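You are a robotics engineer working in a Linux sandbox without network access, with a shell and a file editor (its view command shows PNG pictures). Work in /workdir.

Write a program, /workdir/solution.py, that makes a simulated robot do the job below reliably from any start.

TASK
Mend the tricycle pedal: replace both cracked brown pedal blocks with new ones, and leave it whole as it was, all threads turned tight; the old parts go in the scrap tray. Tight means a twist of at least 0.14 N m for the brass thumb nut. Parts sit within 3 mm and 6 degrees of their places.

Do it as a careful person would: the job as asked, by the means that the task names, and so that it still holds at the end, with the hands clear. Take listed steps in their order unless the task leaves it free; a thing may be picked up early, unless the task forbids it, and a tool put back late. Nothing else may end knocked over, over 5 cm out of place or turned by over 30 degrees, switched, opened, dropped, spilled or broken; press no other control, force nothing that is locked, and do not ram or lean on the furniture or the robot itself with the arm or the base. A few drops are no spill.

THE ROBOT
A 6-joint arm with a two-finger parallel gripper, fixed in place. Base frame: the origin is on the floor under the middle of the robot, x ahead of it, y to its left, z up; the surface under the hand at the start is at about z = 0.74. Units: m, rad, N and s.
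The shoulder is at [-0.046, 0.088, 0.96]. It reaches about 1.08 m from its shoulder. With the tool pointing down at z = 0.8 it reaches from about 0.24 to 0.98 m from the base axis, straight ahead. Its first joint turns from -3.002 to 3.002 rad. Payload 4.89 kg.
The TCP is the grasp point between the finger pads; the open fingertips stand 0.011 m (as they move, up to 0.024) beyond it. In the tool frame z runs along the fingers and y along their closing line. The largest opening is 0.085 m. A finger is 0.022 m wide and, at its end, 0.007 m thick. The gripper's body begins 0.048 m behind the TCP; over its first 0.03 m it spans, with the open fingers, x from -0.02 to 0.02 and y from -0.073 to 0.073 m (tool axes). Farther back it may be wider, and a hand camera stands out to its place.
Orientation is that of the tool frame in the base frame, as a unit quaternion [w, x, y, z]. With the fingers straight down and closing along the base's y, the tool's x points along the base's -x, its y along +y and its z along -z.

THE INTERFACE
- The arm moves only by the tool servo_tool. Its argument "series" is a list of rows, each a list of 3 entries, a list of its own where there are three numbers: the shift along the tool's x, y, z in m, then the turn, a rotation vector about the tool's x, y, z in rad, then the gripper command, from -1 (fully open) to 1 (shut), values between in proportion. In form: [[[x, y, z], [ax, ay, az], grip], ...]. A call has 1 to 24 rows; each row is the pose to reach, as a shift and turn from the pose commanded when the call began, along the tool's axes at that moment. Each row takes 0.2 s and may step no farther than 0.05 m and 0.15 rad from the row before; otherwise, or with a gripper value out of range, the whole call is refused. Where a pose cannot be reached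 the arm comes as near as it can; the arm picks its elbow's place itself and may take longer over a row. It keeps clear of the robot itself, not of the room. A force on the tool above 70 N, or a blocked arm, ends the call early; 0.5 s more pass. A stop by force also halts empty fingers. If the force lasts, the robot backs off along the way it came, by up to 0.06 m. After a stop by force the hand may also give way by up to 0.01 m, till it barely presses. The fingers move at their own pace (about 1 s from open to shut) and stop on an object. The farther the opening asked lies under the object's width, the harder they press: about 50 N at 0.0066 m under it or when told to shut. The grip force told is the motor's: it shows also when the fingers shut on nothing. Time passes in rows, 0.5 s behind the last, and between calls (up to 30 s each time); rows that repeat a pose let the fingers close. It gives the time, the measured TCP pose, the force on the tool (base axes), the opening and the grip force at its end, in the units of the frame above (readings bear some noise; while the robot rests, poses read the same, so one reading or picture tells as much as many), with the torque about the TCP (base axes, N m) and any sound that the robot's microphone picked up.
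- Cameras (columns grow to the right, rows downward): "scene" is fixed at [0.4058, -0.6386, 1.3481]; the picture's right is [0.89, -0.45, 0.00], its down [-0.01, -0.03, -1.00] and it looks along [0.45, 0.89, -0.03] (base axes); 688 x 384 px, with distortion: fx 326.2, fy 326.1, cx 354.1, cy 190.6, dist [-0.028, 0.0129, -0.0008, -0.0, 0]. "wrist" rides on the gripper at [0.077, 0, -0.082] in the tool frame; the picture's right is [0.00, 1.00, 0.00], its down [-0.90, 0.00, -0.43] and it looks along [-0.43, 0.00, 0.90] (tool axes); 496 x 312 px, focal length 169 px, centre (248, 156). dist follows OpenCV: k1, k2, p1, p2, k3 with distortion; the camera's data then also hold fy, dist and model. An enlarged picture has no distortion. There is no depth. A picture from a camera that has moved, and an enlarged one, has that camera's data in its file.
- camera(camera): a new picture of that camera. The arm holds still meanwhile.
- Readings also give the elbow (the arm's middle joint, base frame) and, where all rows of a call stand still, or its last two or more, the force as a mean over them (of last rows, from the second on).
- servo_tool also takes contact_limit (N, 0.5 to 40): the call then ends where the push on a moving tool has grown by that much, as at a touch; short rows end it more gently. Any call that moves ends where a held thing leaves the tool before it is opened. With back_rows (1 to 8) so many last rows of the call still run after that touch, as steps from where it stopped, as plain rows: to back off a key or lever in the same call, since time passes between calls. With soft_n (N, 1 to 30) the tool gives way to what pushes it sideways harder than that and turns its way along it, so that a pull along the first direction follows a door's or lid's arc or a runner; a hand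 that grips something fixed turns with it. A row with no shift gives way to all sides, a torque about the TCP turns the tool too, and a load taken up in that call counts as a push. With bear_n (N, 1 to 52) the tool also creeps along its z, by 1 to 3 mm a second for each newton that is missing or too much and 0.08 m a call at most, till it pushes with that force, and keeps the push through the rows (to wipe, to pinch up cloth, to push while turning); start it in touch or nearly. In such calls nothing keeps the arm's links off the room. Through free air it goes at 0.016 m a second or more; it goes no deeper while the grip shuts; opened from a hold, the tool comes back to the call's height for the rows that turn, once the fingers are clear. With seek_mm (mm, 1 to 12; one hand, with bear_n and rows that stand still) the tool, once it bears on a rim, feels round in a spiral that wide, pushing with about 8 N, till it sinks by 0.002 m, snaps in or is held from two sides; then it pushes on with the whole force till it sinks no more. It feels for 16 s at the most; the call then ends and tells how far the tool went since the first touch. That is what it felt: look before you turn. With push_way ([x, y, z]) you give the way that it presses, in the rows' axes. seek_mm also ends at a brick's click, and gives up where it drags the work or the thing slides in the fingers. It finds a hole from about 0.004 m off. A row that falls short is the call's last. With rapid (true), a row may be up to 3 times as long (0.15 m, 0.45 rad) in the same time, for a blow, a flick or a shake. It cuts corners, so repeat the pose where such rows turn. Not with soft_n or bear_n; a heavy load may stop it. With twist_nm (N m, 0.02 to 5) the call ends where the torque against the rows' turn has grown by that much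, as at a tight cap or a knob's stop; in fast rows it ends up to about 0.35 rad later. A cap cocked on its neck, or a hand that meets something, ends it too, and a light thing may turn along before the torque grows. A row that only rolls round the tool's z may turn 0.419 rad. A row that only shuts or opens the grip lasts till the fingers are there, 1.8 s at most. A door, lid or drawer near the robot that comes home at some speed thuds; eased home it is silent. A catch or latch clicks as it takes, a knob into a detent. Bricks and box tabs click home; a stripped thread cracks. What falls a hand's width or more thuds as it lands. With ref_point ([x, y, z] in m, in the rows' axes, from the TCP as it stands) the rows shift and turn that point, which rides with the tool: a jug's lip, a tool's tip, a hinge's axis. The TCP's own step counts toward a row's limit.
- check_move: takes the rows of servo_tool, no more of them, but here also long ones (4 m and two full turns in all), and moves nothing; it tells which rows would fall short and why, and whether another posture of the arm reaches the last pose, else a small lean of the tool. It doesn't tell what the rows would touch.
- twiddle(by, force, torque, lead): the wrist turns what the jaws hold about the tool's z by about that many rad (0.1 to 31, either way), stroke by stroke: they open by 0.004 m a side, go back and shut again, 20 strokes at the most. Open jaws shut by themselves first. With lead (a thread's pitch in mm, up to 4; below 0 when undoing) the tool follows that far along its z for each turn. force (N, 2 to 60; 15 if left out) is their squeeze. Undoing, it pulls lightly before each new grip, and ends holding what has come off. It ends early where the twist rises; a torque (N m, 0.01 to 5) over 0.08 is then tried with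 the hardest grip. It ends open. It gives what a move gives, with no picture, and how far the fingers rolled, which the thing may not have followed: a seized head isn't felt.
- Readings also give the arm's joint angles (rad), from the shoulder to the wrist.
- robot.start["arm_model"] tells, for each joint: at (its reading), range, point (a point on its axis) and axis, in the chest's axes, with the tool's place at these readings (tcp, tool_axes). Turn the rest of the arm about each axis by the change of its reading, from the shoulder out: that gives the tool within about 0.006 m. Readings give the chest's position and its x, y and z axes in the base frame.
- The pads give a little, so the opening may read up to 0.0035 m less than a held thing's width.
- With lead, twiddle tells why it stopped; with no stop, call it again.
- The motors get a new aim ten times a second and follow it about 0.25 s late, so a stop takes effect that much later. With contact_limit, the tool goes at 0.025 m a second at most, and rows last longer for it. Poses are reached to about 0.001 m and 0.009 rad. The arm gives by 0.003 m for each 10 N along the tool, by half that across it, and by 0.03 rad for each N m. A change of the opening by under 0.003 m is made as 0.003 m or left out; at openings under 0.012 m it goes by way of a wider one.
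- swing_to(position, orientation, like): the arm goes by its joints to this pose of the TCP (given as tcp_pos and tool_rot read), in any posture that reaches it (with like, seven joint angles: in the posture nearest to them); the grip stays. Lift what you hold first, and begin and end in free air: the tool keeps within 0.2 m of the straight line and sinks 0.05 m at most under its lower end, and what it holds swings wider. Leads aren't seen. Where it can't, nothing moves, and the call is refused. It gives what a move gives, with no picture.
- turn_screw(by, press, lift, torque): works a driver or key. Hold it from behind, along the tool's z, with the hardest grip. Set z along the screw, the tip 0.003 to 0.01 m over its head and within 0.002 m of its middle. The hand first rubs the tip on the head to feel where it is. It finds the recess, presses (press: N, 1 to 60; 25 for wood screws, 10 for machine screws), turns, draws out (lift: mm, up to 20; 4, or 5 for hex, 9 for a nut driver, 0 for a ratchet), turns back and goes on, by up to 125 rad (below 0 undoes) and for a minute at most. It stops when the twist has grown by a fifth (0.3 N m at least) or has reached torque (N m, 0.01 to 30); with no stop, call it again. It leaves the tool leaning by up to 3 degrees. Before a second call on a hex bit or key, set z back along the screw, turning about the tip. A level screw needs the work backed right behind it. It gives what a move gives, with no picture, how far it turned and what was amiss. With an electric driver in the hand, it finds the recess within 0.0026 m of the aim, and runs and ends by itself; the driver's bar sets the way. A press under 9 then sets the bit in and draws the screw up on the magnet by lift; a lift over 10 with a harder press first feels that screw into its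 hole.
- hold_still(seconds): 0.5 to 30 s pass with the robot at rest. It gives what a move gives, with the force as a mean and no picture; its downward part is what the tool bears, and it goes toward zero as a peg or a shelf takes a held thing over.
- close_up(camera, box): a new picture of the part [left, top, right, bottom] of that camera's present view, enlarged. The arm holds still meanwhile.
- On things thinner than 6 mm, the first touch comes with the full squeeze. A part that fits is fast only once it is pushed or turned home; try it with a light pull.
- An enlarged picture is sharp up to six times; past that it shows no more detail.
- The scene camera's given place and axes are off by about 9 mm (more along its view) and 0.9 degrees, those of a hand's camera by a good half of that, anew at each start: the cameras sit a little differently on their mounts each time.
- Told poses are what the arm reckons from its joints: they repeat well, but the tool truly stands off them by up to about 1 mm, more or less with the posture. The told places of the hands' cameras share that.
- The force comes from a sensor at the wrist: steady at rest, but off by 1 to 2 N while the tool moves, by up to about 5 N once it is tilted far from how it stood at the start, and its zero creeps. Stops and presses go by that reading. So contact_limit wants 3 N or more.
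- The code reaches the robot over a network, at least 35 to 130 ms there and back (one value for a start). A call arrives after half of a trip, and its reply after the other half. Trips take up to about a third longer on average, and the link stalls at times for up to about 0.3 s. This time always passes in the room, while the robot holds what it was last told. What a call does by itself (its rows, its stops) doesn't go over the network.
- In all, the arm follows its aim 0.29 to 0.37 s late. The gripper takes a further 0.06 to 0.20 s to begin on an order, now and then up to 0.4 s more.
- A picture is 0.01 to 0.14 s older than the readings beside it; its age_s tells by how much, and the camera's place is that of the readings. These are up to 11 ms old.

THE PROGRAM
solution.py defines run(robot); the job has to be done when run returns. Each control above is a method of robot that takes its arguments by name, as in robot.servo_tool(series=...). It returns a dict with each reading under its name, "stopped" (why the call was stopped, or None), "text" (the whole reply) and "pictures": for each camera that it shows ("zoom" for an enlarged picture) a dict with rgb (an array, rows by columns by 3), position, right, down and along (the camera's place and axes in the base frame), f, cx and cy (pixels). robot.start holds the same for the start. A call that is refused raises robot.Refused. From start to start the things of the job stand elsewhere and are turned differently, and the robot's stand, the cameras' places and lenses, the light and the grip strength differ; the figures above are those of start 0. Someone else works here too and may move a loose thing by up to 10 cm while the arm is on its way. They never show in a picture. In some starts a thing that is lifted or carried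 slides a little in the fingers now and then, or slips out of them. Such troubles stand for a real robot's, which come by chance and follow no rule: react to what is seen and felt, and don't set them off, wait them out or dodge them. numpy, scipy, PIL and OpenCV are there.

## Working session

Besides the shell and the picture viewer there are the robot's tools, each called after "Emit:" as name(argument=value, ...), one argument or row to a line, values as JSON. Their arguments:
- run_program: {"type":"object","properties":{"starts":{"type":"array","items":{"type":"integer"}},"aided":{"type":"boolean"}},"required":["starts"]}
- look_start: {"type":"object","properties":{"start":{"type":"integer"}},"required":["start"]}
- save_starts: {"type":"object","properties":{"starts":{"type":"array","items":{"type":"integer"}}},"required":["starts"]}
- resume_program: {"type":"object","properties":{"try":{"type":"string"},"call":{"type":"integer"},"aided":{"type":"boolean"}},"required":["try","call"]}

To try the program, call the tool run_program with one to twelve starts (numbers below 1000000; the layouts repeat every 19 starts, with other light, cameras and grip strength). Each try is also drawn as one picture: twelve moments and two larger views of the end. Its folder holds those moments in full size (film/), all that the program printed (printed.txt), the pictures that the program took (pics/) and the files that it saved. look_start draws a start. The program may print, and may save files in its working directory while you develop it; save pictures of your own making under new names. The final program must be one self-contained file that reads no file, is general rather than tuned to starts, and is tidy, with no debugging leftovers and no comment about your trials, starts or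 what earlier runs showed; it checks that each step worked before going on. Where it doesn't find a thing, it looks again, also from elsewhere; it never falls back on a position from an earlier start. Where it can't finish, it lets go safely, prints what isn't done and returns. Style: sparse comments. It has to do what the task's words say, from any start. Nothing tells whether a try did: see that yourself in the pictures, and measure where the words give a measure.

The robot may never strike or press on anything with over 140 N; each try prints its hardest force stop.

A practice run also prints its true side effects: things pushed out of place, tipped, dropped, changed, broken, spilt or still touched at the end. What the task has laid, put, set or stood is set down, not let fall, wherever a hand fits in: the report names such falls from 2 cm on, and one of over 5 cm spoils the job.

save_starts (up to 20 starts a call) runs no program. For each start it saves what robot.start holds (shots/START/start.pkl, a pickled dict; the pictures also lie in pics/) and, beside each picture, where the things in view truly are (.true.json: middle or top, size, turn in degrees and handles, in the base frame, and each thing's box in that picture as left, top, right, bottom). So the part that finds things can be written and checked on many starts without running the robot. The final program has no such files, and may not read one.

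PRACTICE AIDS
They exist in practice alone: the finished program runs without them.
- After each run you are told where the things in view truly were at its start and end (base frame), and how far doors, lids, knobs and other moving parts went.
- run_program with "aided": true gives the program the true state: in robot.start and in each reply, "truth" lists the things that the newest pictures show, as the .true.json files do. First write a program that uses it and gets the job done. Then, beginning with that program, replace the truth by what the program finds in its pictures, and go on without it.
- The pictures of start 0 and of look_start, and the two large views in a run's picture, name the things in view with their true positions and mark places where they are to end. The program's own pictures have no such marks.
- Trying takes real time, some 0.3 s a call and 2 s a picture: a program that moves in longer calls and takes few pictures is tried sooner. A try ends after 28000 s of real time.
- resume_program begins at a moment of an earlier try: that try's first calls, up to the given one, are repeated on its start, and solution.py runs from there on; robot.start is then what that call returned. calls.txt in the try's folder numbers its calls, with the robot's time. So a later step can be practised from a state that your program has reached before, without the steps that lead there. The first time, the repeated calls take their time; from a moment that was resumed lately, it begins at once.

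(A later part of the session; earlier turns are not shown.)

```bash
cd /workdir; cat src/d_arm.py src/e_bench.py
```

```text
# ---------------------------------------------------------------- the arm

class Setback(Exception):
    """A step went wrong in a way that another try may mend."""


class Slipped(Setback):
    """The part has left the fingers."""


class NoWay(Setback):
    """The arm can't get there."""


class Stuck(Exception):
    """The job can't go on."""


class Missing(Stuck):
    """A part is nowhere to be seen."""


WIDEST = 85 * MM
TIP = 23.8 * MM  # the fingertips beyond the TCP, at the openings used here
PALM = box((-20, 20), (-73, 73), (-78, -48))
BEHIND_PALM = [box((-42, 42), (-62, 62), (-110, -78)), box((-60, 45), (-45, 45), (-300, -110)),
               box((42, 105), (-25, 25), (-115, -70))]


def fingers(opening):
    half = opening / MM / 2
    sections = [(11, 7.5, -14, TIP / MM), (11, 16, -14, 10), (16, 30, -48, -14)]
    return [box((-x, x), (s * half, s * (half + y)), (z0, z1)) for x, y, z0, z1 in sections for s in (-1, 1)]


@functools.lru_cache(None)
def hand_shape(opening):
    return Shape(fingers(opening) + [PALM], spacing=20 * MM)


@functools.lru_cache(None)
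def hand_skin(opening):
    """Points all over the hand, the camera and the wrist, in the tool's frame."""
    points = []
    for corners in fingers(opening) + [PALM] + BEHIND_PALM:
        low, high = corners.min(0), corners.max(0)
        spacing = 7 * MM if high[2] > -0.075 else 14 * MM
        grid = np.array(list(itertools.product(*(np.linspace(a, b, int((b - a) / spacing) + 2)
                                                 for a, b in zip(low, high)))))
        points.append(grid[(np.isclose(grid, low) | np.isclose(grid, high)).any(1)])
    return np.vstack(points)


def line(start, goal, stride=10 * MM):
    """Poses along the straight way from one pose to another, both included."""
    step = np.r_[goal[:3, 3] - start[:3, 3], rotvec(goal[:3, :3] @ start[:3, :3].T)]
    n = int(np.ceil(max(np.linalg.norm(step[:3]) / stride, np.linalg.norm(step[3:]) / 0.06, 1) - 1e-6))
    return np.array([nudged(start, step * k / n) for k in range(n + 1)])


class Arm:
    """The robot's readings, its reach and its plain moves."""

    def __init__(self, robot):
        self.robot = robot
        self.opening = WIDEST
        self.squeezing = False
        self.sounds = ""
        self.note(robot.start)
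        self.lens = inv(self.T) @ View(robot.start["pictures"]["wrist"]).told
        model = robot.start["arm_model"]
        points, across = np.array(model["point"]), np.array(model["axis"][1])
        self.hub = np.add(robot.start["chest position"], [*points[0, :2], points[1, 2]])
        self.offset = (points[5] - points[0]) @ across
        self.upper, self.fore = (np.linalg.norm(np.cross(points[b] - points[a], across)) for a, b in ((1, 3), (3, 4)))
        self.hand = (model["tcp"] - points[5]) @ self.T[:3, 2]
        self.link = np.linalg.norm(model["tcp"] - self.hand * self.T[:3, 2] - points[5])

    def note(self, reply):
        w, x, y, z = reply["tool_rot"]
        self.T = pose(reply["tcp_pos"], Rotation.from_quat([x, y, z, w]).as_matrix())
        self.force, self.torque = np.array(reply["wrist_force"]), np.array(reply["ft_torque"])
        self.width, self.roll = reply["grip_width"], reply["joint angles"][-1]
        self.stopped = reply["stopped"]
        self.sounds += str(reply.get("heard") or "")
        if self.squeezing and (self.width < 8 * MM or reply["grip_force"] < 3):
            self.squeezing = False
            raise Slipped("nothing between the fingers")

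    def posture(self, T):
        """For tool poses: the angles (base, wrist pitch, wrist bend, roll), points along the
        forearm and the wrist's joints, and how far the joints are from their limits."""
        x, z = T[..., :3, 0], T[..., :3, 2]
        wrist = T[..., :3, 3] - self.hand * z - self.hub
        radius = np.maximum(np.hypot(wrist[..., 0], wrist[..., 1]), self.offset)
        base = np.arctan2(wrist[..., 1], wrist[..., 0]) - np.arcsin(self.offset / radius)
        ahead = np.stack([np.cos(base), np.sin(base), 0 * base], -1)
        across = np.cross(Z, ahead)
        back = np.cross(across, z)
        back /= np.linalg.norm(back, axis=-1, keepdims=True)
        knuckle = wrist + self.link * back
        out, up = (knuckle * ahead).sum(-1), knuckle[..., 2]
        fold = (out ** 2 + up ** 2 - self.upper ** 2 - self.fore ** 2) / (2 * self.upper * self.fore)
        elbow = np.arccos(np.clip(fold, -1, 1))
        pitch = np.arctan2(back[..., 2], -(back * ahead).sum(-1))
        bend = np.arccos(np.clip((z * across).sum(-1), -1, 1))
        roll = np.arctan2((np.cross(back, x) * z).sum(-1), (back * x).sum(-1))
        slope = (np.arctan2(up, out) - elbow / 2)[..., None]
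        corner = knuckle - self.offset * across
        joints = [wrist, knuckle, corner, corner - self.fore / 2 * (np.cos(slope) * ahead + np.sin(slope) * Z)]
        links = np.concatenate([np.linspace(a, b, 6, axis=-2) for a, b in zip(joints, joints[1:])], axis=-2)
        reserve = np.min([elbow - 0.2, 2.6 - elbow, 2.95 - np.abs(base), 0.9 - pitch, 3.03 - np.abs(roll),
                          1.25 - np.abs(bend - np.pi / 2)], axis=0)
        return np.stack([base, pitch, bend, roll], -1), self.hub + links, reserve

    def reaches(self, T, reserve=0.08):
        return bool(np.all(self.posture(T)[2] > reserve))

    def sweep(self, start, goal):
        """Poses on a straight way, turned as the joints would turn them, so that none passes its limit."""
        first, last = self.posture(start)[0], self.posture(goal)[0]
        shift = goal[:3, 3] - start[:3, 3]
        n = int(max(np.linalg.norm(shift) / (8 * MM), np.abs(last - first).sum() / 0.06)) + 2
        poses = []
        for share in np.linspace(0, 1, n):
            base, pitch, bend, roll = first + share * (last - first)
            R = rot(Z * base) @ rot(Y * pitch) @ rot(X * (np.pi / 2 - bend)) @ facing(0) @ rot(Z * roll)
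            poses.append(pose(start[:3, 3] + share * shift, R))
        return np.array(poses)

    def rolled(self, T, roll):
        """The pose turned about the tool's z till the last joint stands at the given angle."""
        return T @ pose(R=rot(Z * (roll - self.posture(T)[0][3])))

    def servo(self, rows, **options):
        """Rows are a shift and a turn in the tool's axes."""
        command = float(1 - 2 * self.opening / WIDEST)
        series = [[[float(a) for a in row[:3]], [float(a) for a in row[3:]], command] for row in rows]
        self.note(self.robot.servo_tool(series=series, **options))

    def run_through(self, poses, **options):
        """One row for each pose; False if something stopped the arm."""
        for first in range(0, len(poses), 16):
            steps = inv(self.T) @ np.array(poses[first:first + 16])
            self.servo([np.r_[T[:3, 3], rotvec(T[:3, :3])] for T in steps], **options)
            if self.stopped:
                return False
        return True

    def follow(self, poses):
        """Goes along closely spaced poses through free air."""
        rows, last = [], poses[0]
        for T, then in zip(poses[1:-1], poses[2:]):
            step = inv(last) @ then
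            if np.linalg.norm(step[:3, 3]) > 0.035 or np.linalg.norm(rotvec(step[:3, :3])) > 0.115:
                rows.append(T)
                last = T
        if not self.run_through(rows + [poses[-1]]):
            raise Setback(f"the arm was stopped: {self.stopped}")

    def slide(self, goal):
        self.follow(line(self.T, goal))

    def settle(self, goal):
        for _ in range(3):
            error = inv(self.T) @ goal
            if np.linalg.norm(error[:3, 3]) < 0.2 * MM and np.linalg.norm(rotvec(error[:3, :3])) < 0.004:
                return
            self.slide(goal)

    def feel(self, goal, stride, limit=4.0):
        """Goes straight toward the goal, a stride a row; True if it met something on the way."""
        return not self.run_through(line(self.T, goal, stride)[1:], contact_limit=limit)

    def twist(self, angle, sink=0.0, **options):
        n = int(np.ceil(abs(angle) / 0.4))
        self.servo([np.r_[Z * sink, Z * angle] * k / n for k in range(1, n + 1)], **options)

    def spread(self, opening):
        self.squeezing = False
        if abs(opening - self.opening) > 0.5 * MM:
            self.opening = min(opening, WIDEST)
            self.servo([np.zeros(6)])

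    def squeeze(self, opening, width):
        """Shuts the fingers toward the opening, and checks that they hold a thing of up to that width."""
        self.spread(opening)
        for _ in range(3):
            if self.width < width + 1 * MM:
                break
            self.rest()
        self.squeezing = True
        self.rest()
        if not opening + 0.4 * MM < self.width < width + 2 * MM:
            raise Setback("the fingers sit badly on the part")

    def rest(self, seconds=0.5):
        self.note(self.robot.hold_still(seconds=seconds))


# ---------------------------------------------------------------- the bench

class Part:
    """A part sits on the pedal at a post (its offset along the plate), or lies at T, or is lost."""

    def __init__(self, kind, post=None):
        self.kind, self.post = kind, post
        self.T = self.last_seen = None
        self.proud = 0.0  # how far it stands over its seat
        self.fumbles = 0

    def lose(self, near):
        self.post, self.T, self.last_seen = None, None, near


class Relief:
    """The heights of everything round the pedal, on a grid."""
    CELL, CELLS = 2 * MM, 800

    def __init__(self, middle, ground, things, spread):
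        self.corner = middle[:2] - self.CELL * self.CELLS / 2
        heights = np.full((self.CELLS, self.CELLS), ground, np.float32)
        pieces = [apply(T, corners) for shape, T in things for corners in shape.pieces]
        for points in sorted(pieces, key=lambda points: points[:, 2].max()):
            outline = cv2.convexHull(((points[:, :2] - self.corner) / self.CELL * 8).round().astype(np.int32))
            cv2.fillConvexPoly(heights, outline, max(float(points[:, 2].max()), ground), shift=3)
        self.heights = cv2.dilate(heights, disc(spread / self.CELL))

    def swollen(self):
        """The heights over which the middle of an arm's link has to stay."""
        return cv2.dilate(self.heights, disc(5), iterations=5) + 0.055

    def cells(self, points):
        cells = np.clip(((points[..., :2] - self.corner) / self.CELL).round().astype(int), 0, self.CELLS - 1)
        return cells[..., 1], cells[..., 0]

    def under(self, points):
        return self.heights[self.cells(points)]

    def gaps(self, poses, points):
        """For each pose, how high the lowest of the points that ride with it stands over the relief."""
        placed = points @ poses[:, :3, :3].transpose(0, 2, 1) + poses[:, None, :3, 3]
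        return (placed[..., 2] - self.under(placed)).min(axis=1)

    def headroom(self, links):
        return (links[..., 2] - self.swollen[self.cells(links)]).min(axis=-1)


class Bench:
    """What is known of the things on the table."""

    def __init__(self):
        self.stand = self.tray = self.board = None
        self.board_half = self.board_shape = self.backdrop = None
        self.parts = []
        self.cells = self.seen = self.cluttered = None  # points all over the board

    @property
    def level(self):
        return self.stand[2, 3]

    def set_board(self, T, half):
        """The hand keeps off a slope behind the board, where the leaflet leans."""
        self.board, self.board_half = T, half
        x, y = half / MM
        self.board_shape = Shape([prism(oblong(2 * x, 2 * y), -BOARD_THICKNESS / MM, 0)], spacing=0.1)
        self.backdrop = Shape([box((-x - 50, x + 50), (y + 10 + 12 * k, y + 400), (0, 24 * (k + 1)))
                               for k in range(12)], spacing=0.1)
        self.cells = self.board_grid(4 * MM)
        self.seen, self.cluttered = np.zeros((2, len(self.cells)), bool)

    def board_grid(self, pitch):
        grid = np.stack(np.meshgrid(*(np.arange(-half, half, pitch) for half in self.board_half), [0]), -1)
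        return apply(self.board, grid.reshape(-1, 3))

    def on_board(self, points, margin=0.0):
        return np.all(np.abs(apply(inv(self.board), points)[..., :2]) <= self.board_half - margin, axis=-1)

    def in_range(self, points):
        """Where a loose part may have got to: on the board, or on the table before and beside it."""
        x, y, _ = np.moveaxis(apply(inv(self.board), points), -1, 0)
        return (np.abs(x) < self.board_half[0] + 0.2) & (y > -self.board_half[1] - 0.25) & (y < self.board_half[1])

    def in_tray(self, point, margin=0.0):
        return bool(np.all(np.abs(apply(inv(self.tray), point)[:2]) < TRAY_HALF - margin))

    def levels(self, point, doubt):
        """The heights on which a thing near the point may lie."""
        found = []
        if not self.on_board(point, doubt):
            found.append(self.level - BOARD_THICKNESS)
        if self.on_board(point, -doubt):
            found.append(self.level)
        if np.all(np.abs(apply(inv(self.stand), point)[:2]) < STAND_HALF + doubt):
            found.append(self.level + STAND_FOOT)
        if self.tray is not None and self.in_tray(point, -doubt):
            found.append(self.level + TRAY_FLOOR)
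        return found

    def seat(self, kind, post):
        return self.stand @ pose((post, 0, kind.seat))

    def pedal(self, but=None):
        return pedal_shape(tuple((p.kind, p.post) for p in self.parts if p.post is not None and p is not but))

    def loose(self, but=None):
        return [(part.kind.shape, part.T) for part in self.parts if part.T is not None and part is not but]

    def things(self, but=None):
        things = [(self.pedal(but), self.stand)] + self.loose(but)
        return things if self.tray is None else things + [(TRAY_WALLS, self.tray)]

    def relief(self, spread, but=None, least=-BOARD_THICKNESS):
        things = self.things(but)
        if self.board is not None:
            things += [(self.board_shape, self.board), (self.backdrop, self.board)]
        return Relief(self.stand[:3, 3], self.level + least, things, spread)

    def free_spots(self, radius, near, but=None):
        """Places on the bare board with that much room round them, the nearest first."""
        spots = self.board_grid(0.015)
        spots = spots[self.on_board(spots, radius) & (self.relief(radius, but).under(spots) < self.level + MM)]
        return sorted(spots[self.room(spots) > 0.025], key=lambda spot: apart(spot, near))

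    def room(self, points):
        """How far round each point the board has been seen bare."""
        return cKDTree(self.cells[~self.seen | self.cluttered, :2]).query(points[:, :2], distance_upper_bound=0.05)[0]

    def is_clear(self, shape, T):
        """Whether a part at T, and the fingers round it, would be on the bare board."""
        outline = apply(T, shape.points[::4])
        return self.on_board(outline, 12 * MM).all() and self.room(outline).min() > 14 * MM


def taut(heights):
    """The lowest arch that passes over all the heights."""
    index = np.arange(len(heights))
    hull = ConvexHull(np.r_[np.c_[index, heights], [[0, -9], [index[-1], -9]]])
    top = np.sort(hull.vertices[hull.vertices < len(heights)])
    return np.interp(index, top, heights[top])


def backed_off(tool, by):
    return tool @ pose(-Z * by)


class Pilot:
    """Takes the hand, and the part in it, safely over the bench."""
    CLEARANCE, CRUISE = 15 * MM, 55 * MM
    SIGHT = unit(np.array([-0.4, 0, 1]))  # from the camera, past the fingertips

    def __init__(self, arm, bench):
        self.arm, self.bench = arm, bench
        self.held = self.grip = None  # the part in the hand, and its pose in the tool's frame

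    def outward(self, point):
        return bearing(point - self.arm.hub)

    def airway(self):
        return self.bench.relief(10 * MM, self.held, self.CRUISE)

    def body(self):
        skin = hand_skin(round(max(self.arm.opening, self.arm.width), 3))
        return skin if self.held is None else np.vstack([skin, apply(self.grip, self.held.kind.shape.points[::5])])

    def shortfall(self, poses, airway):
        """How far each pose has to be raised for the hand, its load and the arm to be well clear."""
        gaps = np.minimum(airway.gaps(poses, self.body()), airway.headroom(self.arm.posture(poses)[1]))
        return np.maximum(self.CLEARANCE - gaps, 0)

    def route(self, start, goal, airway):
        """Three legs (up, over and down), or None where the arm can't follow them."""
        poses = self.arm.sweep(start, goal)
        poses[:, 2, 3] = taut(poses[:, 2, 3] + self.shortfall(poses, airway))
        if not self.arm.reaches(poses[1:], 0.0):
            return None
        over = np.concatenate([poses[:1]] + [line(a, b)[1:] for a, b in zip(poses, poses[1:])])
        return [line(start, poses[0]), over, line(poses[-1], goal)]

    def plan(self, goal):
        """The direct way, or else one by a pose high up and nearer to the robot."""
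        start, airway = self.arm.T, self.airway()
        legs = self.route(start, goal, airway)
        for T in (start, goal):
            if legs is None:
                via = shifted(T, 0.12 * unit((self.arm.hub - T[:3, 3]) * (1, 1, 0)))
                via = shifted(via, Z * self.shortfall(via[None], airway)[0])
                first, second = self.route(start, via, airway), self.route(via, goal, airway)
                legs = first + second if first and second else None
        return legs

    def travel(self, goal):
        legs = self.plan(goal)
        if legs is None:
            raise NoWay("no way for the arm")
        for leg in legs:
            if len(leg) > 2 or np.abs(leg[-1] - leg[0]).max() > 1.5 * MM:
                self.arm.follow(leg)
        if np.linalg.norm(self.arm.T[:3, 3] - goal[:3, 3]) > 6 * MM:
            raise Setback("the arm fell short")

    def vantage(self, target, distance, heading, lean=0.0):
        R = facing(heading, lean)
        return pose(target - R @ (self.arm.lens[:3, 3] + distance * self.SIGHT), R)

    def visit(self, target, distance, heading, slant=0.0):
        """Brings the camera to where it sees the target from about that far and that side."""
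        airway, (pedal, stand) = self.airway(), self.bench.things()[0]
        options = itertools.product((0, 0.04, 0.08), (0, 0.3, 0.6), np.arange(-6, 7) * 0.5)
        for further, lean, turn in sorted(options, key=lambda o: 12 * o[0] + abs(o[1] - slant) + abs(o[2])):
            T = self.vantage(target, distance + further, heading + turn, lean)
            if not self.arm.reaches(T) or self.shortfall(T[None], airway)[0] > self.CLEARANCE:
                continue
            near, eye = apply(inv(stand), [target, apply(T, self.arm.lens[:3, 3])])
            hidden = apart(target, stand[:3, 3]) > 0.04 and pedal.hides(near[None], eye)[0]
            if not hidden and self.plan(T):
                self.travel(T)
                return heading + turn
        raise NoWay("no place to look from")

    def hover(self, tool, relief, opening):
        """The pose from which to go straight in to the tool pose, or None if that way isn't free."""
        rise = max(self.bench.level + self.CRUISE + self.CLEARANCE - apply(tool, Z * TIP)[2], 45 * MM)
        start = backed_off(tool, rise)
        ends = np.array([start, tool])
        if not self.arm.reaches(ends) or relief.headroom(np.linspace(*self.arm.posture(ends)[1], 5)).min() < 0.015:
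            return None
        return start if relief.gaps(line(start, tool), hand_skin(opening)).min() > 0.5 * MM else None
```

```bash
cd /workdir; cat src/f_scout.py
```

```text
# ---------------------------------------------------------------- looking

WOOD_OVER_GREY = np.array([0.17, 0.27])


def wooden(view, wood):
    off = view.tint - wood
    return (np.abs(off[..., 0]) < 0.14) & (off[..., 1] > -0.13) & (off[..., 1] < 0.2)


def stand_hints(view, level):
    """Where green patches of the stand's size lie amid wood, each with that wood's tint."""
    greyish = (np.abs(view.tint - (0.02, 0.06)) < (0.1, 0.14)).all(-1) & (view.light > 4.2)
    if greyish.sum() < 200:
        return []
    grey = np.median(view.tint[greyish], axis=0)
    warm, yellow = (view.tint - grey).transpose(2, 0, 1)
    green = (warm < -0.07) & (warm > -0.33) & (yellow > 0.02) & (view.light > 3.6)
    wood = wooden(view, grey + WOOD_OVER_GREY) & (view.light > 4.2)
    found = []
    for patch in blobs(green, 0.015 * view.f / (view.eye[2, 3] - level), 30):
        stand, half = enclosing(view.on_level(pixels_of(patch), level + STAND_FOOT), level)
        rim = np.vstack([loop(oblong(170, 130, 60), 0), loop(oblong(200, 160, 75), 0)])
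        rim = view.project(apply(stand, rim))
        column, row = rim[view.inside(rim)].round().astype(int).T
        amid = wood[row, column]
        if 0.035 < half[0] < 0.1 and 0.015 < half[1] < 0.08 and amid.sum() > 0.35 * len(rim):
            found.append((amid.sum(), stand, np.median(view.tint[row, column][amid], axis=0)))
    return [hint[1:] for hint in sorted(found, key=lambda hint: -hint[0])]


def best_fit(views, shape, guesses, reach, screens=(), freedom=FLAT):
    """Tries the guessed poses on the first picture; gives the best of them refined on all, and its support."""
    tried = sorted((views[0].align(shape, T, reach, screens) for T in guesses), key=lambda found: -found[1])
    fits = [fit(views, shape, T, freedom, 3 * MM, screens) for T, _ in tried[:4]]
    return max(((T, backing(views, shape, T, screens)) for T in fits), key=lambda found: found[1])


def backing(views, shape, T, screens=()):
    return float(np.mean([view.support(shape, T, screens) for view in views]))


def turned(T, angles):
    return [nudged(T, np.r_[0, 0, 0, Z * angle]) for angle in angles]


class Scout:
    """Finds things with the hand's camera and keeps the bench up to date."""
    SURE = 0.42

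    def __init__(self, pilot):
        self.pilot, self.arm, self.bench = pilot, pilot.arm, pilot.bench
        self.whole = View(self.arm.robot.start["pictures"]["wrist"])
        self.mount = np.eye(4)
        self.wood = None

    def snap(self, point=None, span=None):
        """A whole picture, or one enlarged to show `span` metres round the point."""
        if point is None:
            picture = self.arm.robot.camera(camera="wrist")["pictures"]["wrist"]
        else:
            frame = self.whole
            frame.eye = self.arm.T @ self.arm.lens @ self.mount
            size = frame.size * np.clip(span * frame.pixels_per_metre(point) / frame.size[1], 1 / 6, 1)
            corner = np.clip(frame.project(point) - size / 2, 0, frame.size - size)
            window = [int(round(a)) for a in (*corner, *(corner + size))]
            picture = self.arm.robot.close_up(camera="wrist", box=window)["pictures"]["zoom"]
        return View(picture, self.mount, [(hand_shape(round(self.arm.width, 3)), self.arm.T)])

    def load(self):
        held = self.pilot.held
        return [] if held is None else [(held.kind.shape, self.arm.T @ self.pilot.grip)]

    # the pedal

    def glide(self, goal):
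        self.arm.follow(line(self.arm.T, shifted(self.arm.T, Z * max(goal[2, 3] - self.arm.T[2, 3], 0))))
        self.arm.follow(self.arm.sweep(self.arm.T, goal))

    def find_pedal(self):
        """Scans from high up, turning to both sides, and looks closer at what resembles the stand."""
        bench, home = self.bench, self.pilot.outward(self.arm.T[:3, 3])
        level = TABLE + BOARD_THICKNESS if bench.stand is None else bench.level
        for radius, turn in itertools.product((0.55, 0.68), (0, 0.55, -0.55, 1.1, -1.1)):
            spot = self.arm.hub * (1, 1, 0) + radius * rot(Z * (home + turn))[:, 0] + Z * (level + 0.36)
            T = pose(spot, facing(home + turn))
            if not self.arm.reaches(T):
                continue
            self.glide(T)
            for stand, wood in stand_hints(self.snap(), level)[:2]:
                middle = stand[:3, 3] + Z * 0.06
                self.glide(self.pilot.vantage(middle, 0.36, self.pilot.outward(middle)))
                view = self.snap(middle, 0.24)
                guesses = turned(stand, np.arange(18 if bench.stand is None else 36) * np.pi / 18)
                stand, support = best_fit([view], bench.pedal(), guesses, 0.04, self.load(), LEVEL)
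                if support > self.SURE:
                    stand[2, 3] = level
                    bench.stand, self.wood = stand, wood
                    return
        raise Stuck("the pedal isn't in sight")

    def circle_pedal(self, stops):
        """Yields pictures of the pedal from the stops (turn, lean, distance) that the arm gets to."""
        for turn, lean, distance in stops:
            stand = self.bench.stand
            middle = apply(stand, Z * 0.1)
            outward = self.pilot.outward(middle)
            broadside = outward + wrap(bearing(stand[:3, 1]) - outward, np.pi)
            T = self.pilot.vantage(middle, distance, broadside + turn, lean)
            if self.arm.reaches(T) and self.pilot.plan(T):
                self.pilot.travel(T)
                yield self.snap(middle - Z * 0.02, 0.17)

    def calibrate(self):
        """Measures the camera's place on the hand, and the pedal's on the table, from several sides."""
        bench, shape = self.bench, self.bench.pedal()
        views, rows, places = [], [np.c_[np.zeros((3, 3)), 0.05 * np.eye(3)]], [np.zeros(3)]
        stops = [(0, 0, 0.32), (0, 0, 0.2), (0, 0.6, 0.2), (1.57, 0, 0.3), (1.57, 0, 0.19), (2.5, 0, 0.19),
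                 (-1.57, 0, 0.19), (-1.57, 0.45, 0.2), (-1.57, 0, 0.3), (-2.5, 0, 0.19)]
        for view in self.circle_pedal(stops):
            T, support = best_fit([view], shape, turned(bench.stand, (0, -0.07, 0.07)), 0.03, freedom=LEVEL)
            if support > self.SURE - 0.1:
                views.append(view)
                rows.append(np.c_[np.eye(3), -view.told[:3, :3]])
                places.append(T[:3, 3] - view.told[:3, :3] @ self.mount[:3, 3])
                both = np.linalg.lstsq(np.vstack(rows), np.concatenate(places), rcond=None)[0]
                bench.stand, self.mount = pose(both[:3], T[:3, :3]), pose(both[3:])
        if len(views) < 4:
            raise Setback("too few clear pictures of the pedal")
        bench.stand, self.mount = calibrate(views, shape, bench.stand, self.mount)
        if backing(views, shape, bench.stand) < self.SURE:
            raise Setback("the pictures of the pedal don't agree")

    def pedal_in_place(self, post):
        """Looks from where the hand is whether the post still stands where it did."""
        bench, shape = self.bench, self.bench.pedal()
        view = self.snap(apply(bench.stand, Z * 0.07), 0.17)
        T = fit([view], shape, bench.stand, FLAT, 2 * MM, self.load())
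        drift = apart(apply(T, X * post), apply(bench.stand, X * post))
        return drift < 0.9 * MM and view.support(shape, T, self.load()) > self.SURE + 0.1

    def remeasure_pedal(self):
        bench, shape = self.bench, self.bench.pedal()
        for _ in range(2):
            views = list(self.circle_pedal([(turn, 0, 0.21) for turn in (1.57, 0, -1.57)]))
            stand, support = best_fit(views, shape, turned(bench.stand, (0, -0.1, 0.1)), 0.02)
            if support > self.SURE:
                bench.stand = stand
                return
            self.find_pedal()
        raise Stuck("the pedal can't be measured")

    # the board and the tray

    def survey(self):
        bench, views, wood = self.bench, [], []
        outward = self.pilot.outward(bench.stand[:3, 3])
        broadside = outward + wrap(bearing(bench.stand[:3, 1]) - outward, np.pi)
        for along in (-0.12, 0.12):
            self.pilot.visit(apply(bench.stand, X * along) + 0.08 * rot(Z * broadside)[:, 0], 0.42, broadside)
            view = self.snap()
            floor = view.floor(bench.level)
            bare = wooden(view, self.wood) & (view.brightness(60) > -0.5) & ~view.mask(view.screens, 3)
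            nearby = np.linalg.norm(floor - bench.stand[:3, 3], axis=2) < 0.15
            patch = max(blobs(cv2.morphologyEx(bare.astype(np.uint8), cv2.MORPH_OPEN, disc(8))),
                        key=lambda patch: (patch & nearby).sum())
            self.wood = np.median(view.tint[patch], axis=0)
            views.append(view)
            wood.append(floor[patch])
        board, half = enclosing(np.vstack(wood), bench.level)
        bench.set_board(board if board[:3, 1] @ (board[:3, 3] - self.arm.hub) > 0 else board @ pose(R=rot(Z * np.pi)), half)
        self.find_tray(views)
        return views

    def lookouts(self, near):
        """Yields whole pictures of the bench: first round the given place, then farther off, then from other sides."""
        x, y = self.bench.board_half
        spots = apply(self.bench.board, [(a * x, b * y, 0) for a in (-0.9, 0, 0.9) for b in (0.3, -1.2)])
        spots = [np.r_[near[:2], self.bench.level]] + sorted(spots, key=lambda spot: apart(spot, near))
        for turn, spot in [(0, spots[0]), (1.6, spots[0])] + list(itertools.product((0, -1.6, 1.6), spots[1:])):
            heading = self.pilot.outward(spot) + turn
            try:
                self.pilot.visit(spot + 0.05 * rot(Z * heading)[:, 0], 0.3, heading)
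            except NoWay:
                continue
            yield self.snap()

    def find_tray(self, views=()):
        bench = self.bench
        near, bench.tray = (bench.stand if bench.tray is None else bench.tray)[:3, 3], None
        for view in itertools.chain(views, self.lookouts(near)):
            floor = view.floor(bench.level)
            odd = np.where(bench.on_board(floor, 4 * MM), ~wooden(view, self.wood), np.abs(view.brightness(70)) > 0.25)
            odd &= bench.in_range(floor) & ~view.mask(view.screens + bench.things() + self.load(), 4)
            for patch in blobs(odd, 2, 200):
                tray, half = enclosing(view.on_level(pixels_of(patch), bench.level + 0.015), bench.level)
                if np.all(np.abs(half - TRAY_HALF) < 0.03):
                    self.pilot.visit(tray[:3, 3], 0.25, self.pilot.outward(tray[:3, 3]))
                    if self.see_tray(turned(tray, np.arange(20) * np.pi / 20)):
                        return
        raise Stuck("the scrap tray isn't in sight")

    def see_tray(self, guesses):
        view = self.snap(guesses[0][:3, 3], 0.2)
        tray, support = best_fit([view], TRAY_RIM, guesses, 0.02, self.load() + self.bench.loose())
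        if support > self.SURE + 0.15:
            self.bench.tray = tray
        return support > self.SURE + 0.15

    # loose parts

    def coloured(self, view, colour, scale):
        warm, yellow = (view.tint - self.wood).transpose(2, 0, 1)
        bright = view.brightness(0.06 * scale)
        if colour == "white":
            on_wood = self.bench.on_board(view.floor(self.bench.level), 4 * MM)
            return (yellow < -0.12) & (warm < -0.04) & (warm > -0.26) & (bright > np.where(on_wood, -0.6, 0.2))
        if colour == "black":
            return (bright < -0.55) & (yellow < -0.12)
        if colour == "brown":
            return (bright < -0.5) & (yellow > -0.16) & (warm > -0.1) & (warm < 0.25)
        if colour == "red":
            return (warm > 0.2) & (yellow < 0.1)
        return (yellow > 0.22) | ((bright > 0.35) & (yellow > -0.12))

    def hints(self, view, part):
        """Places where the picture shows a patch of the part's colour and about its size."""
        bench, shape = self.bench, part.kind.shape
        floor = view.floor(bench.level)
        scale = view.pixels_per_metre(floor[len(floor) // 2, floor.shape[1] // 2])
        mask = self.coloured(view, part.kind.colour, scale) & bench.in_range(floor)
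        mask &= ~view.mask(view.screens + bench.loose(part), 2 * MM * scale + 1)
        known = view.mask([(bench.pedal(), bench.stand), (TRAY, bench.tray)], 3 * MM * scale + 1)
        sides = np.sort(np.ptp(shape.corners, axis=0))
        found = []
        for rank, region in enumerate((mask & ~known, mask & known)[:1 if part.last_seen is None else 2]):
            for patch in blobs(region, 2 * MM * scale):
                point = view.on_level(pixels_of(patch).mean(0), bench.level + sides[0] / 2)
                share = patch.sum() / view.pixels_per_metre(point) ** 2 / (sides[1] * sides[2])
                if 0.12 < share < 3:
                    off = 0 if part.last_seen is None else apart(point, part.last_seen)
                    found.append((rank + abs(np.log(share)) / 3 + 4 * off, point))
        return [point for _, point in sorted(found, key=lambda hint: hint[0])]

    def shows(self, views, part, T):
        """How well the pictures back the part at T: by its edges, if it is in sight and of the right colour."""
        shape, screens = part.kind.shape, self.bench.things(part)
        core = apply(T, shape.middle + 0.7 * (shape.points[::3] - shape.middle))
        if part.post is None and any(other.contains(apply(inv(place), core)).any() for other, place in screens):
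            return 0.0
        shares = []
        for view in views:
            rows, columns = np.nonzero(view.mask([(shape, T)]))
            spots = np.c_[columns, rows][::max(1, len(rows) // 400)]
            front = view.at_depth(spots, apply(T, shape.middle))
            seen = ~view.hidden(front, screens)
            colour = self.coloured(view, part.kind.colour, view.pixels_per_metre(T[:3, 3]))[spots[:, 1], spots[:, 0]]
            shares.append(min(colour[seen].sum() / (seen.sum() + 1) / 0.25, 1) * min(seen.sum() / (len(seen) + 1) / 0.4, 1))
        return backing(views, shape, T, screens) * max(shares)

    def resting_poses(self, view, part, point):
        """For each way in which the part may lie at the point, the pose that suits the picture best."""
        kind, screens = part.kind, self.bench.things(part)
        for R, level in itertools.product(kind.rests, self.bench.levels(point, 0.02)):
            period = kind.period if abs(R[2, 2]) > 0.99 else np.pi if kind.shape is BLOCK_SHAPE else 2 * np.pi
            for quarter in np.arange(0, max(period, 0.1) - 0.01, np.pi / 2):
                tried = []
                for yaw in quarter + np.arange(8 if period else 1) * np.pi / 16:
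                    T = kind.shape.resting(rot(Z * yaw) @ R, np.r_[point[:2], level])
                    middle = apply(T, kind.shape.middle)
                    T = shifted(T, view.on_level(view.project(point), middle[2]) - middle)
                    tried.append(view.align(kind.shape, T, 0.02, screens))
                for T, _ in sorted(tried, key=lambda found: -found[1])[:2]:
                    yield fit([view], kind.shape, T, FLAT, 3 * MM, screens)

    def identify(self, part, point):
        """Looks closely from three sides and works out how the part lies there, if it does."""
        shape, screens = part.kind.shape, self.bench.things(part)
        heading = self.pilot.visit(point, 0.18, self.pilot.outward(point))
        views = [self.snap(point, 0.13)]

        def merit(T):
            return self.shows(views, part, T)

        point = min(self.hints(views[0], part) + [point + 0.04 * X], key=lambda hint: apart(hint, point))
        poses = list(self.resting_poses(views[0], part, point))
        best = max(poses, key=merit)
        if merit(best) < self.SURE - 0.12:
            return False
        point = apply(best, shape.middle)
        for turn in (-0.9, 0.9):
            self.pilot.visit(point, 0.18, heading + turn, 0.6)
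            views.append(self.snap(point, 0.05 + part.kind.size))
        best = max((fit(views, shape, T, FLAT, 4 * MM, screens) for T in poses), key=merit)
        askew = fit(views, shape, best, FREE, 4 * MM, screens, 12)
        if merit(best) < min(merit(askew) - 0.12, 0.62):
            best = askew
        if merit(best) < self.SURE + 0.1 or not self.bench.in_range(apply(best, shape.middle)):
            return False
        part.T = best
        return True

    def search(self, part, views=()):
        part.T, tried = None, []
        near = self.bench.stand[:3, 3] if part.last_seen is None else part.last_seen
        for view in itertools.chain(views, self.lookouts(near)):
            for point in self.hints(view, part)[:3]:
                if sum(apart(point, old) < 0.02 for old in tried) < 2:
                    tried.append(point)
                    with contextlib.suppress(NoWay):
                        if self.identify(part, point):
                            return
        raise Missing(f"the {part.kind.name} isn't in sight")

    def refine(self, part):
        """Measures a loose part from where the hand is; False if it isn't where it was."""
        shape, screens = part.kind.shape, self.bench.things(part)
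        middle = apply(part.T, shape.middle)
        view = self.snap(middle, 0.03 + part.kind.size)
        slid = view.align(shape, part.T, 8 * MM, screens)[0]
        best = max((fit([view], shape, T, FLAT, 2 * MM, screens) for T in (part.T, slid)),
                   key=lambda T: view.support(shape, T, screens))
        if self.shows([view], part, best) < self.SURE:
            part.lose(middle)
            return False
        part.T = best
        return True

    def check_on(self, part):
        """Goes to see whether a loose part is where it was, and searches for it if not."""
        if part.T is not None:
            middle = apply(part.T, part.kind.shape.middle)
            self.pilot.visit(middle, 0.2, self.pilot.outward(middle))
            self.refine(part)
        if part.T is None:
            self.search(part)

    def sits_on(self, part, post):
        """Looks from two sides whether the part is on that post, and how high."""
        kind, seat = part.kind, self.bench.seat(part.kind, post)
        middle = apply(seat, kind.shape.middle)
        outward = self.pilot.outward(middle)
        broadside, views = outward + wrap(bearing(seat[:3, 1]) - outward, np.pi), []
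        part.post = post
        for turn in (0.5, -0.5):
            self.pilot.visit(middle, 0.18, broadside + turn, 0.6)
            views.append(self.snap(middle, 0.04 + kind.size))
        heights = np.arange(-1.5 * MM, min(kind.post - kind.seat, 12 * MM), 0.75 * MM)
        merits = [self.shows(views, part, shifted(seat, Z * height)) for height in heights]
        part.proud = max(heights[np.argmax(merits)], 0.0)
        if max(merits) < self.SURE:
            part.lose(middle)
        return part.post is not None

    def note_clutter(self, spot, span):
        """Notes where round the spot the board is bare, and where it bears some unknown thing."""
        bench, view = self.bench, self.snap(spot, span)
        scale = view.pixels_per_metre(spot)
        odd = (np.abs(view.tint - self.wood) > (0.18, 0.22)).any(-1) | (np.abs(view.brightness(8 * MM * scale)) > 0.3)
        covered = view.mask(view.screens + self.load() + bench.things(), 6 * MM * scale)
        odd = cv2.morphologyEx((odd & ~covered).astype(np.uint8), cv2.MORPH_OPEN, disc(max(1, MM * scale)))
        odd = cv2.dilate(odd, disc(3 * MM * scale)) > 0
        pixels = view.project(bench.cells)
        cells = np.flatnonzero(view.inside(pixels, 6) & (np.linalg.norm(bench.cells - spot, axis=1) < 0.7 * span))
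        column, row = pixels[cells].round().astype(int).T
        bench.seen[cells] |= ~covered[row, column]
        bench.cluttered[cells] |= odd[row, column]

    def look_over(self, spots):
        for spot in spots:
            self.pilot.visit(spot, 0.25, self.pilot.outward(spot))
            self.note_clutter(spot, 0.22)
```

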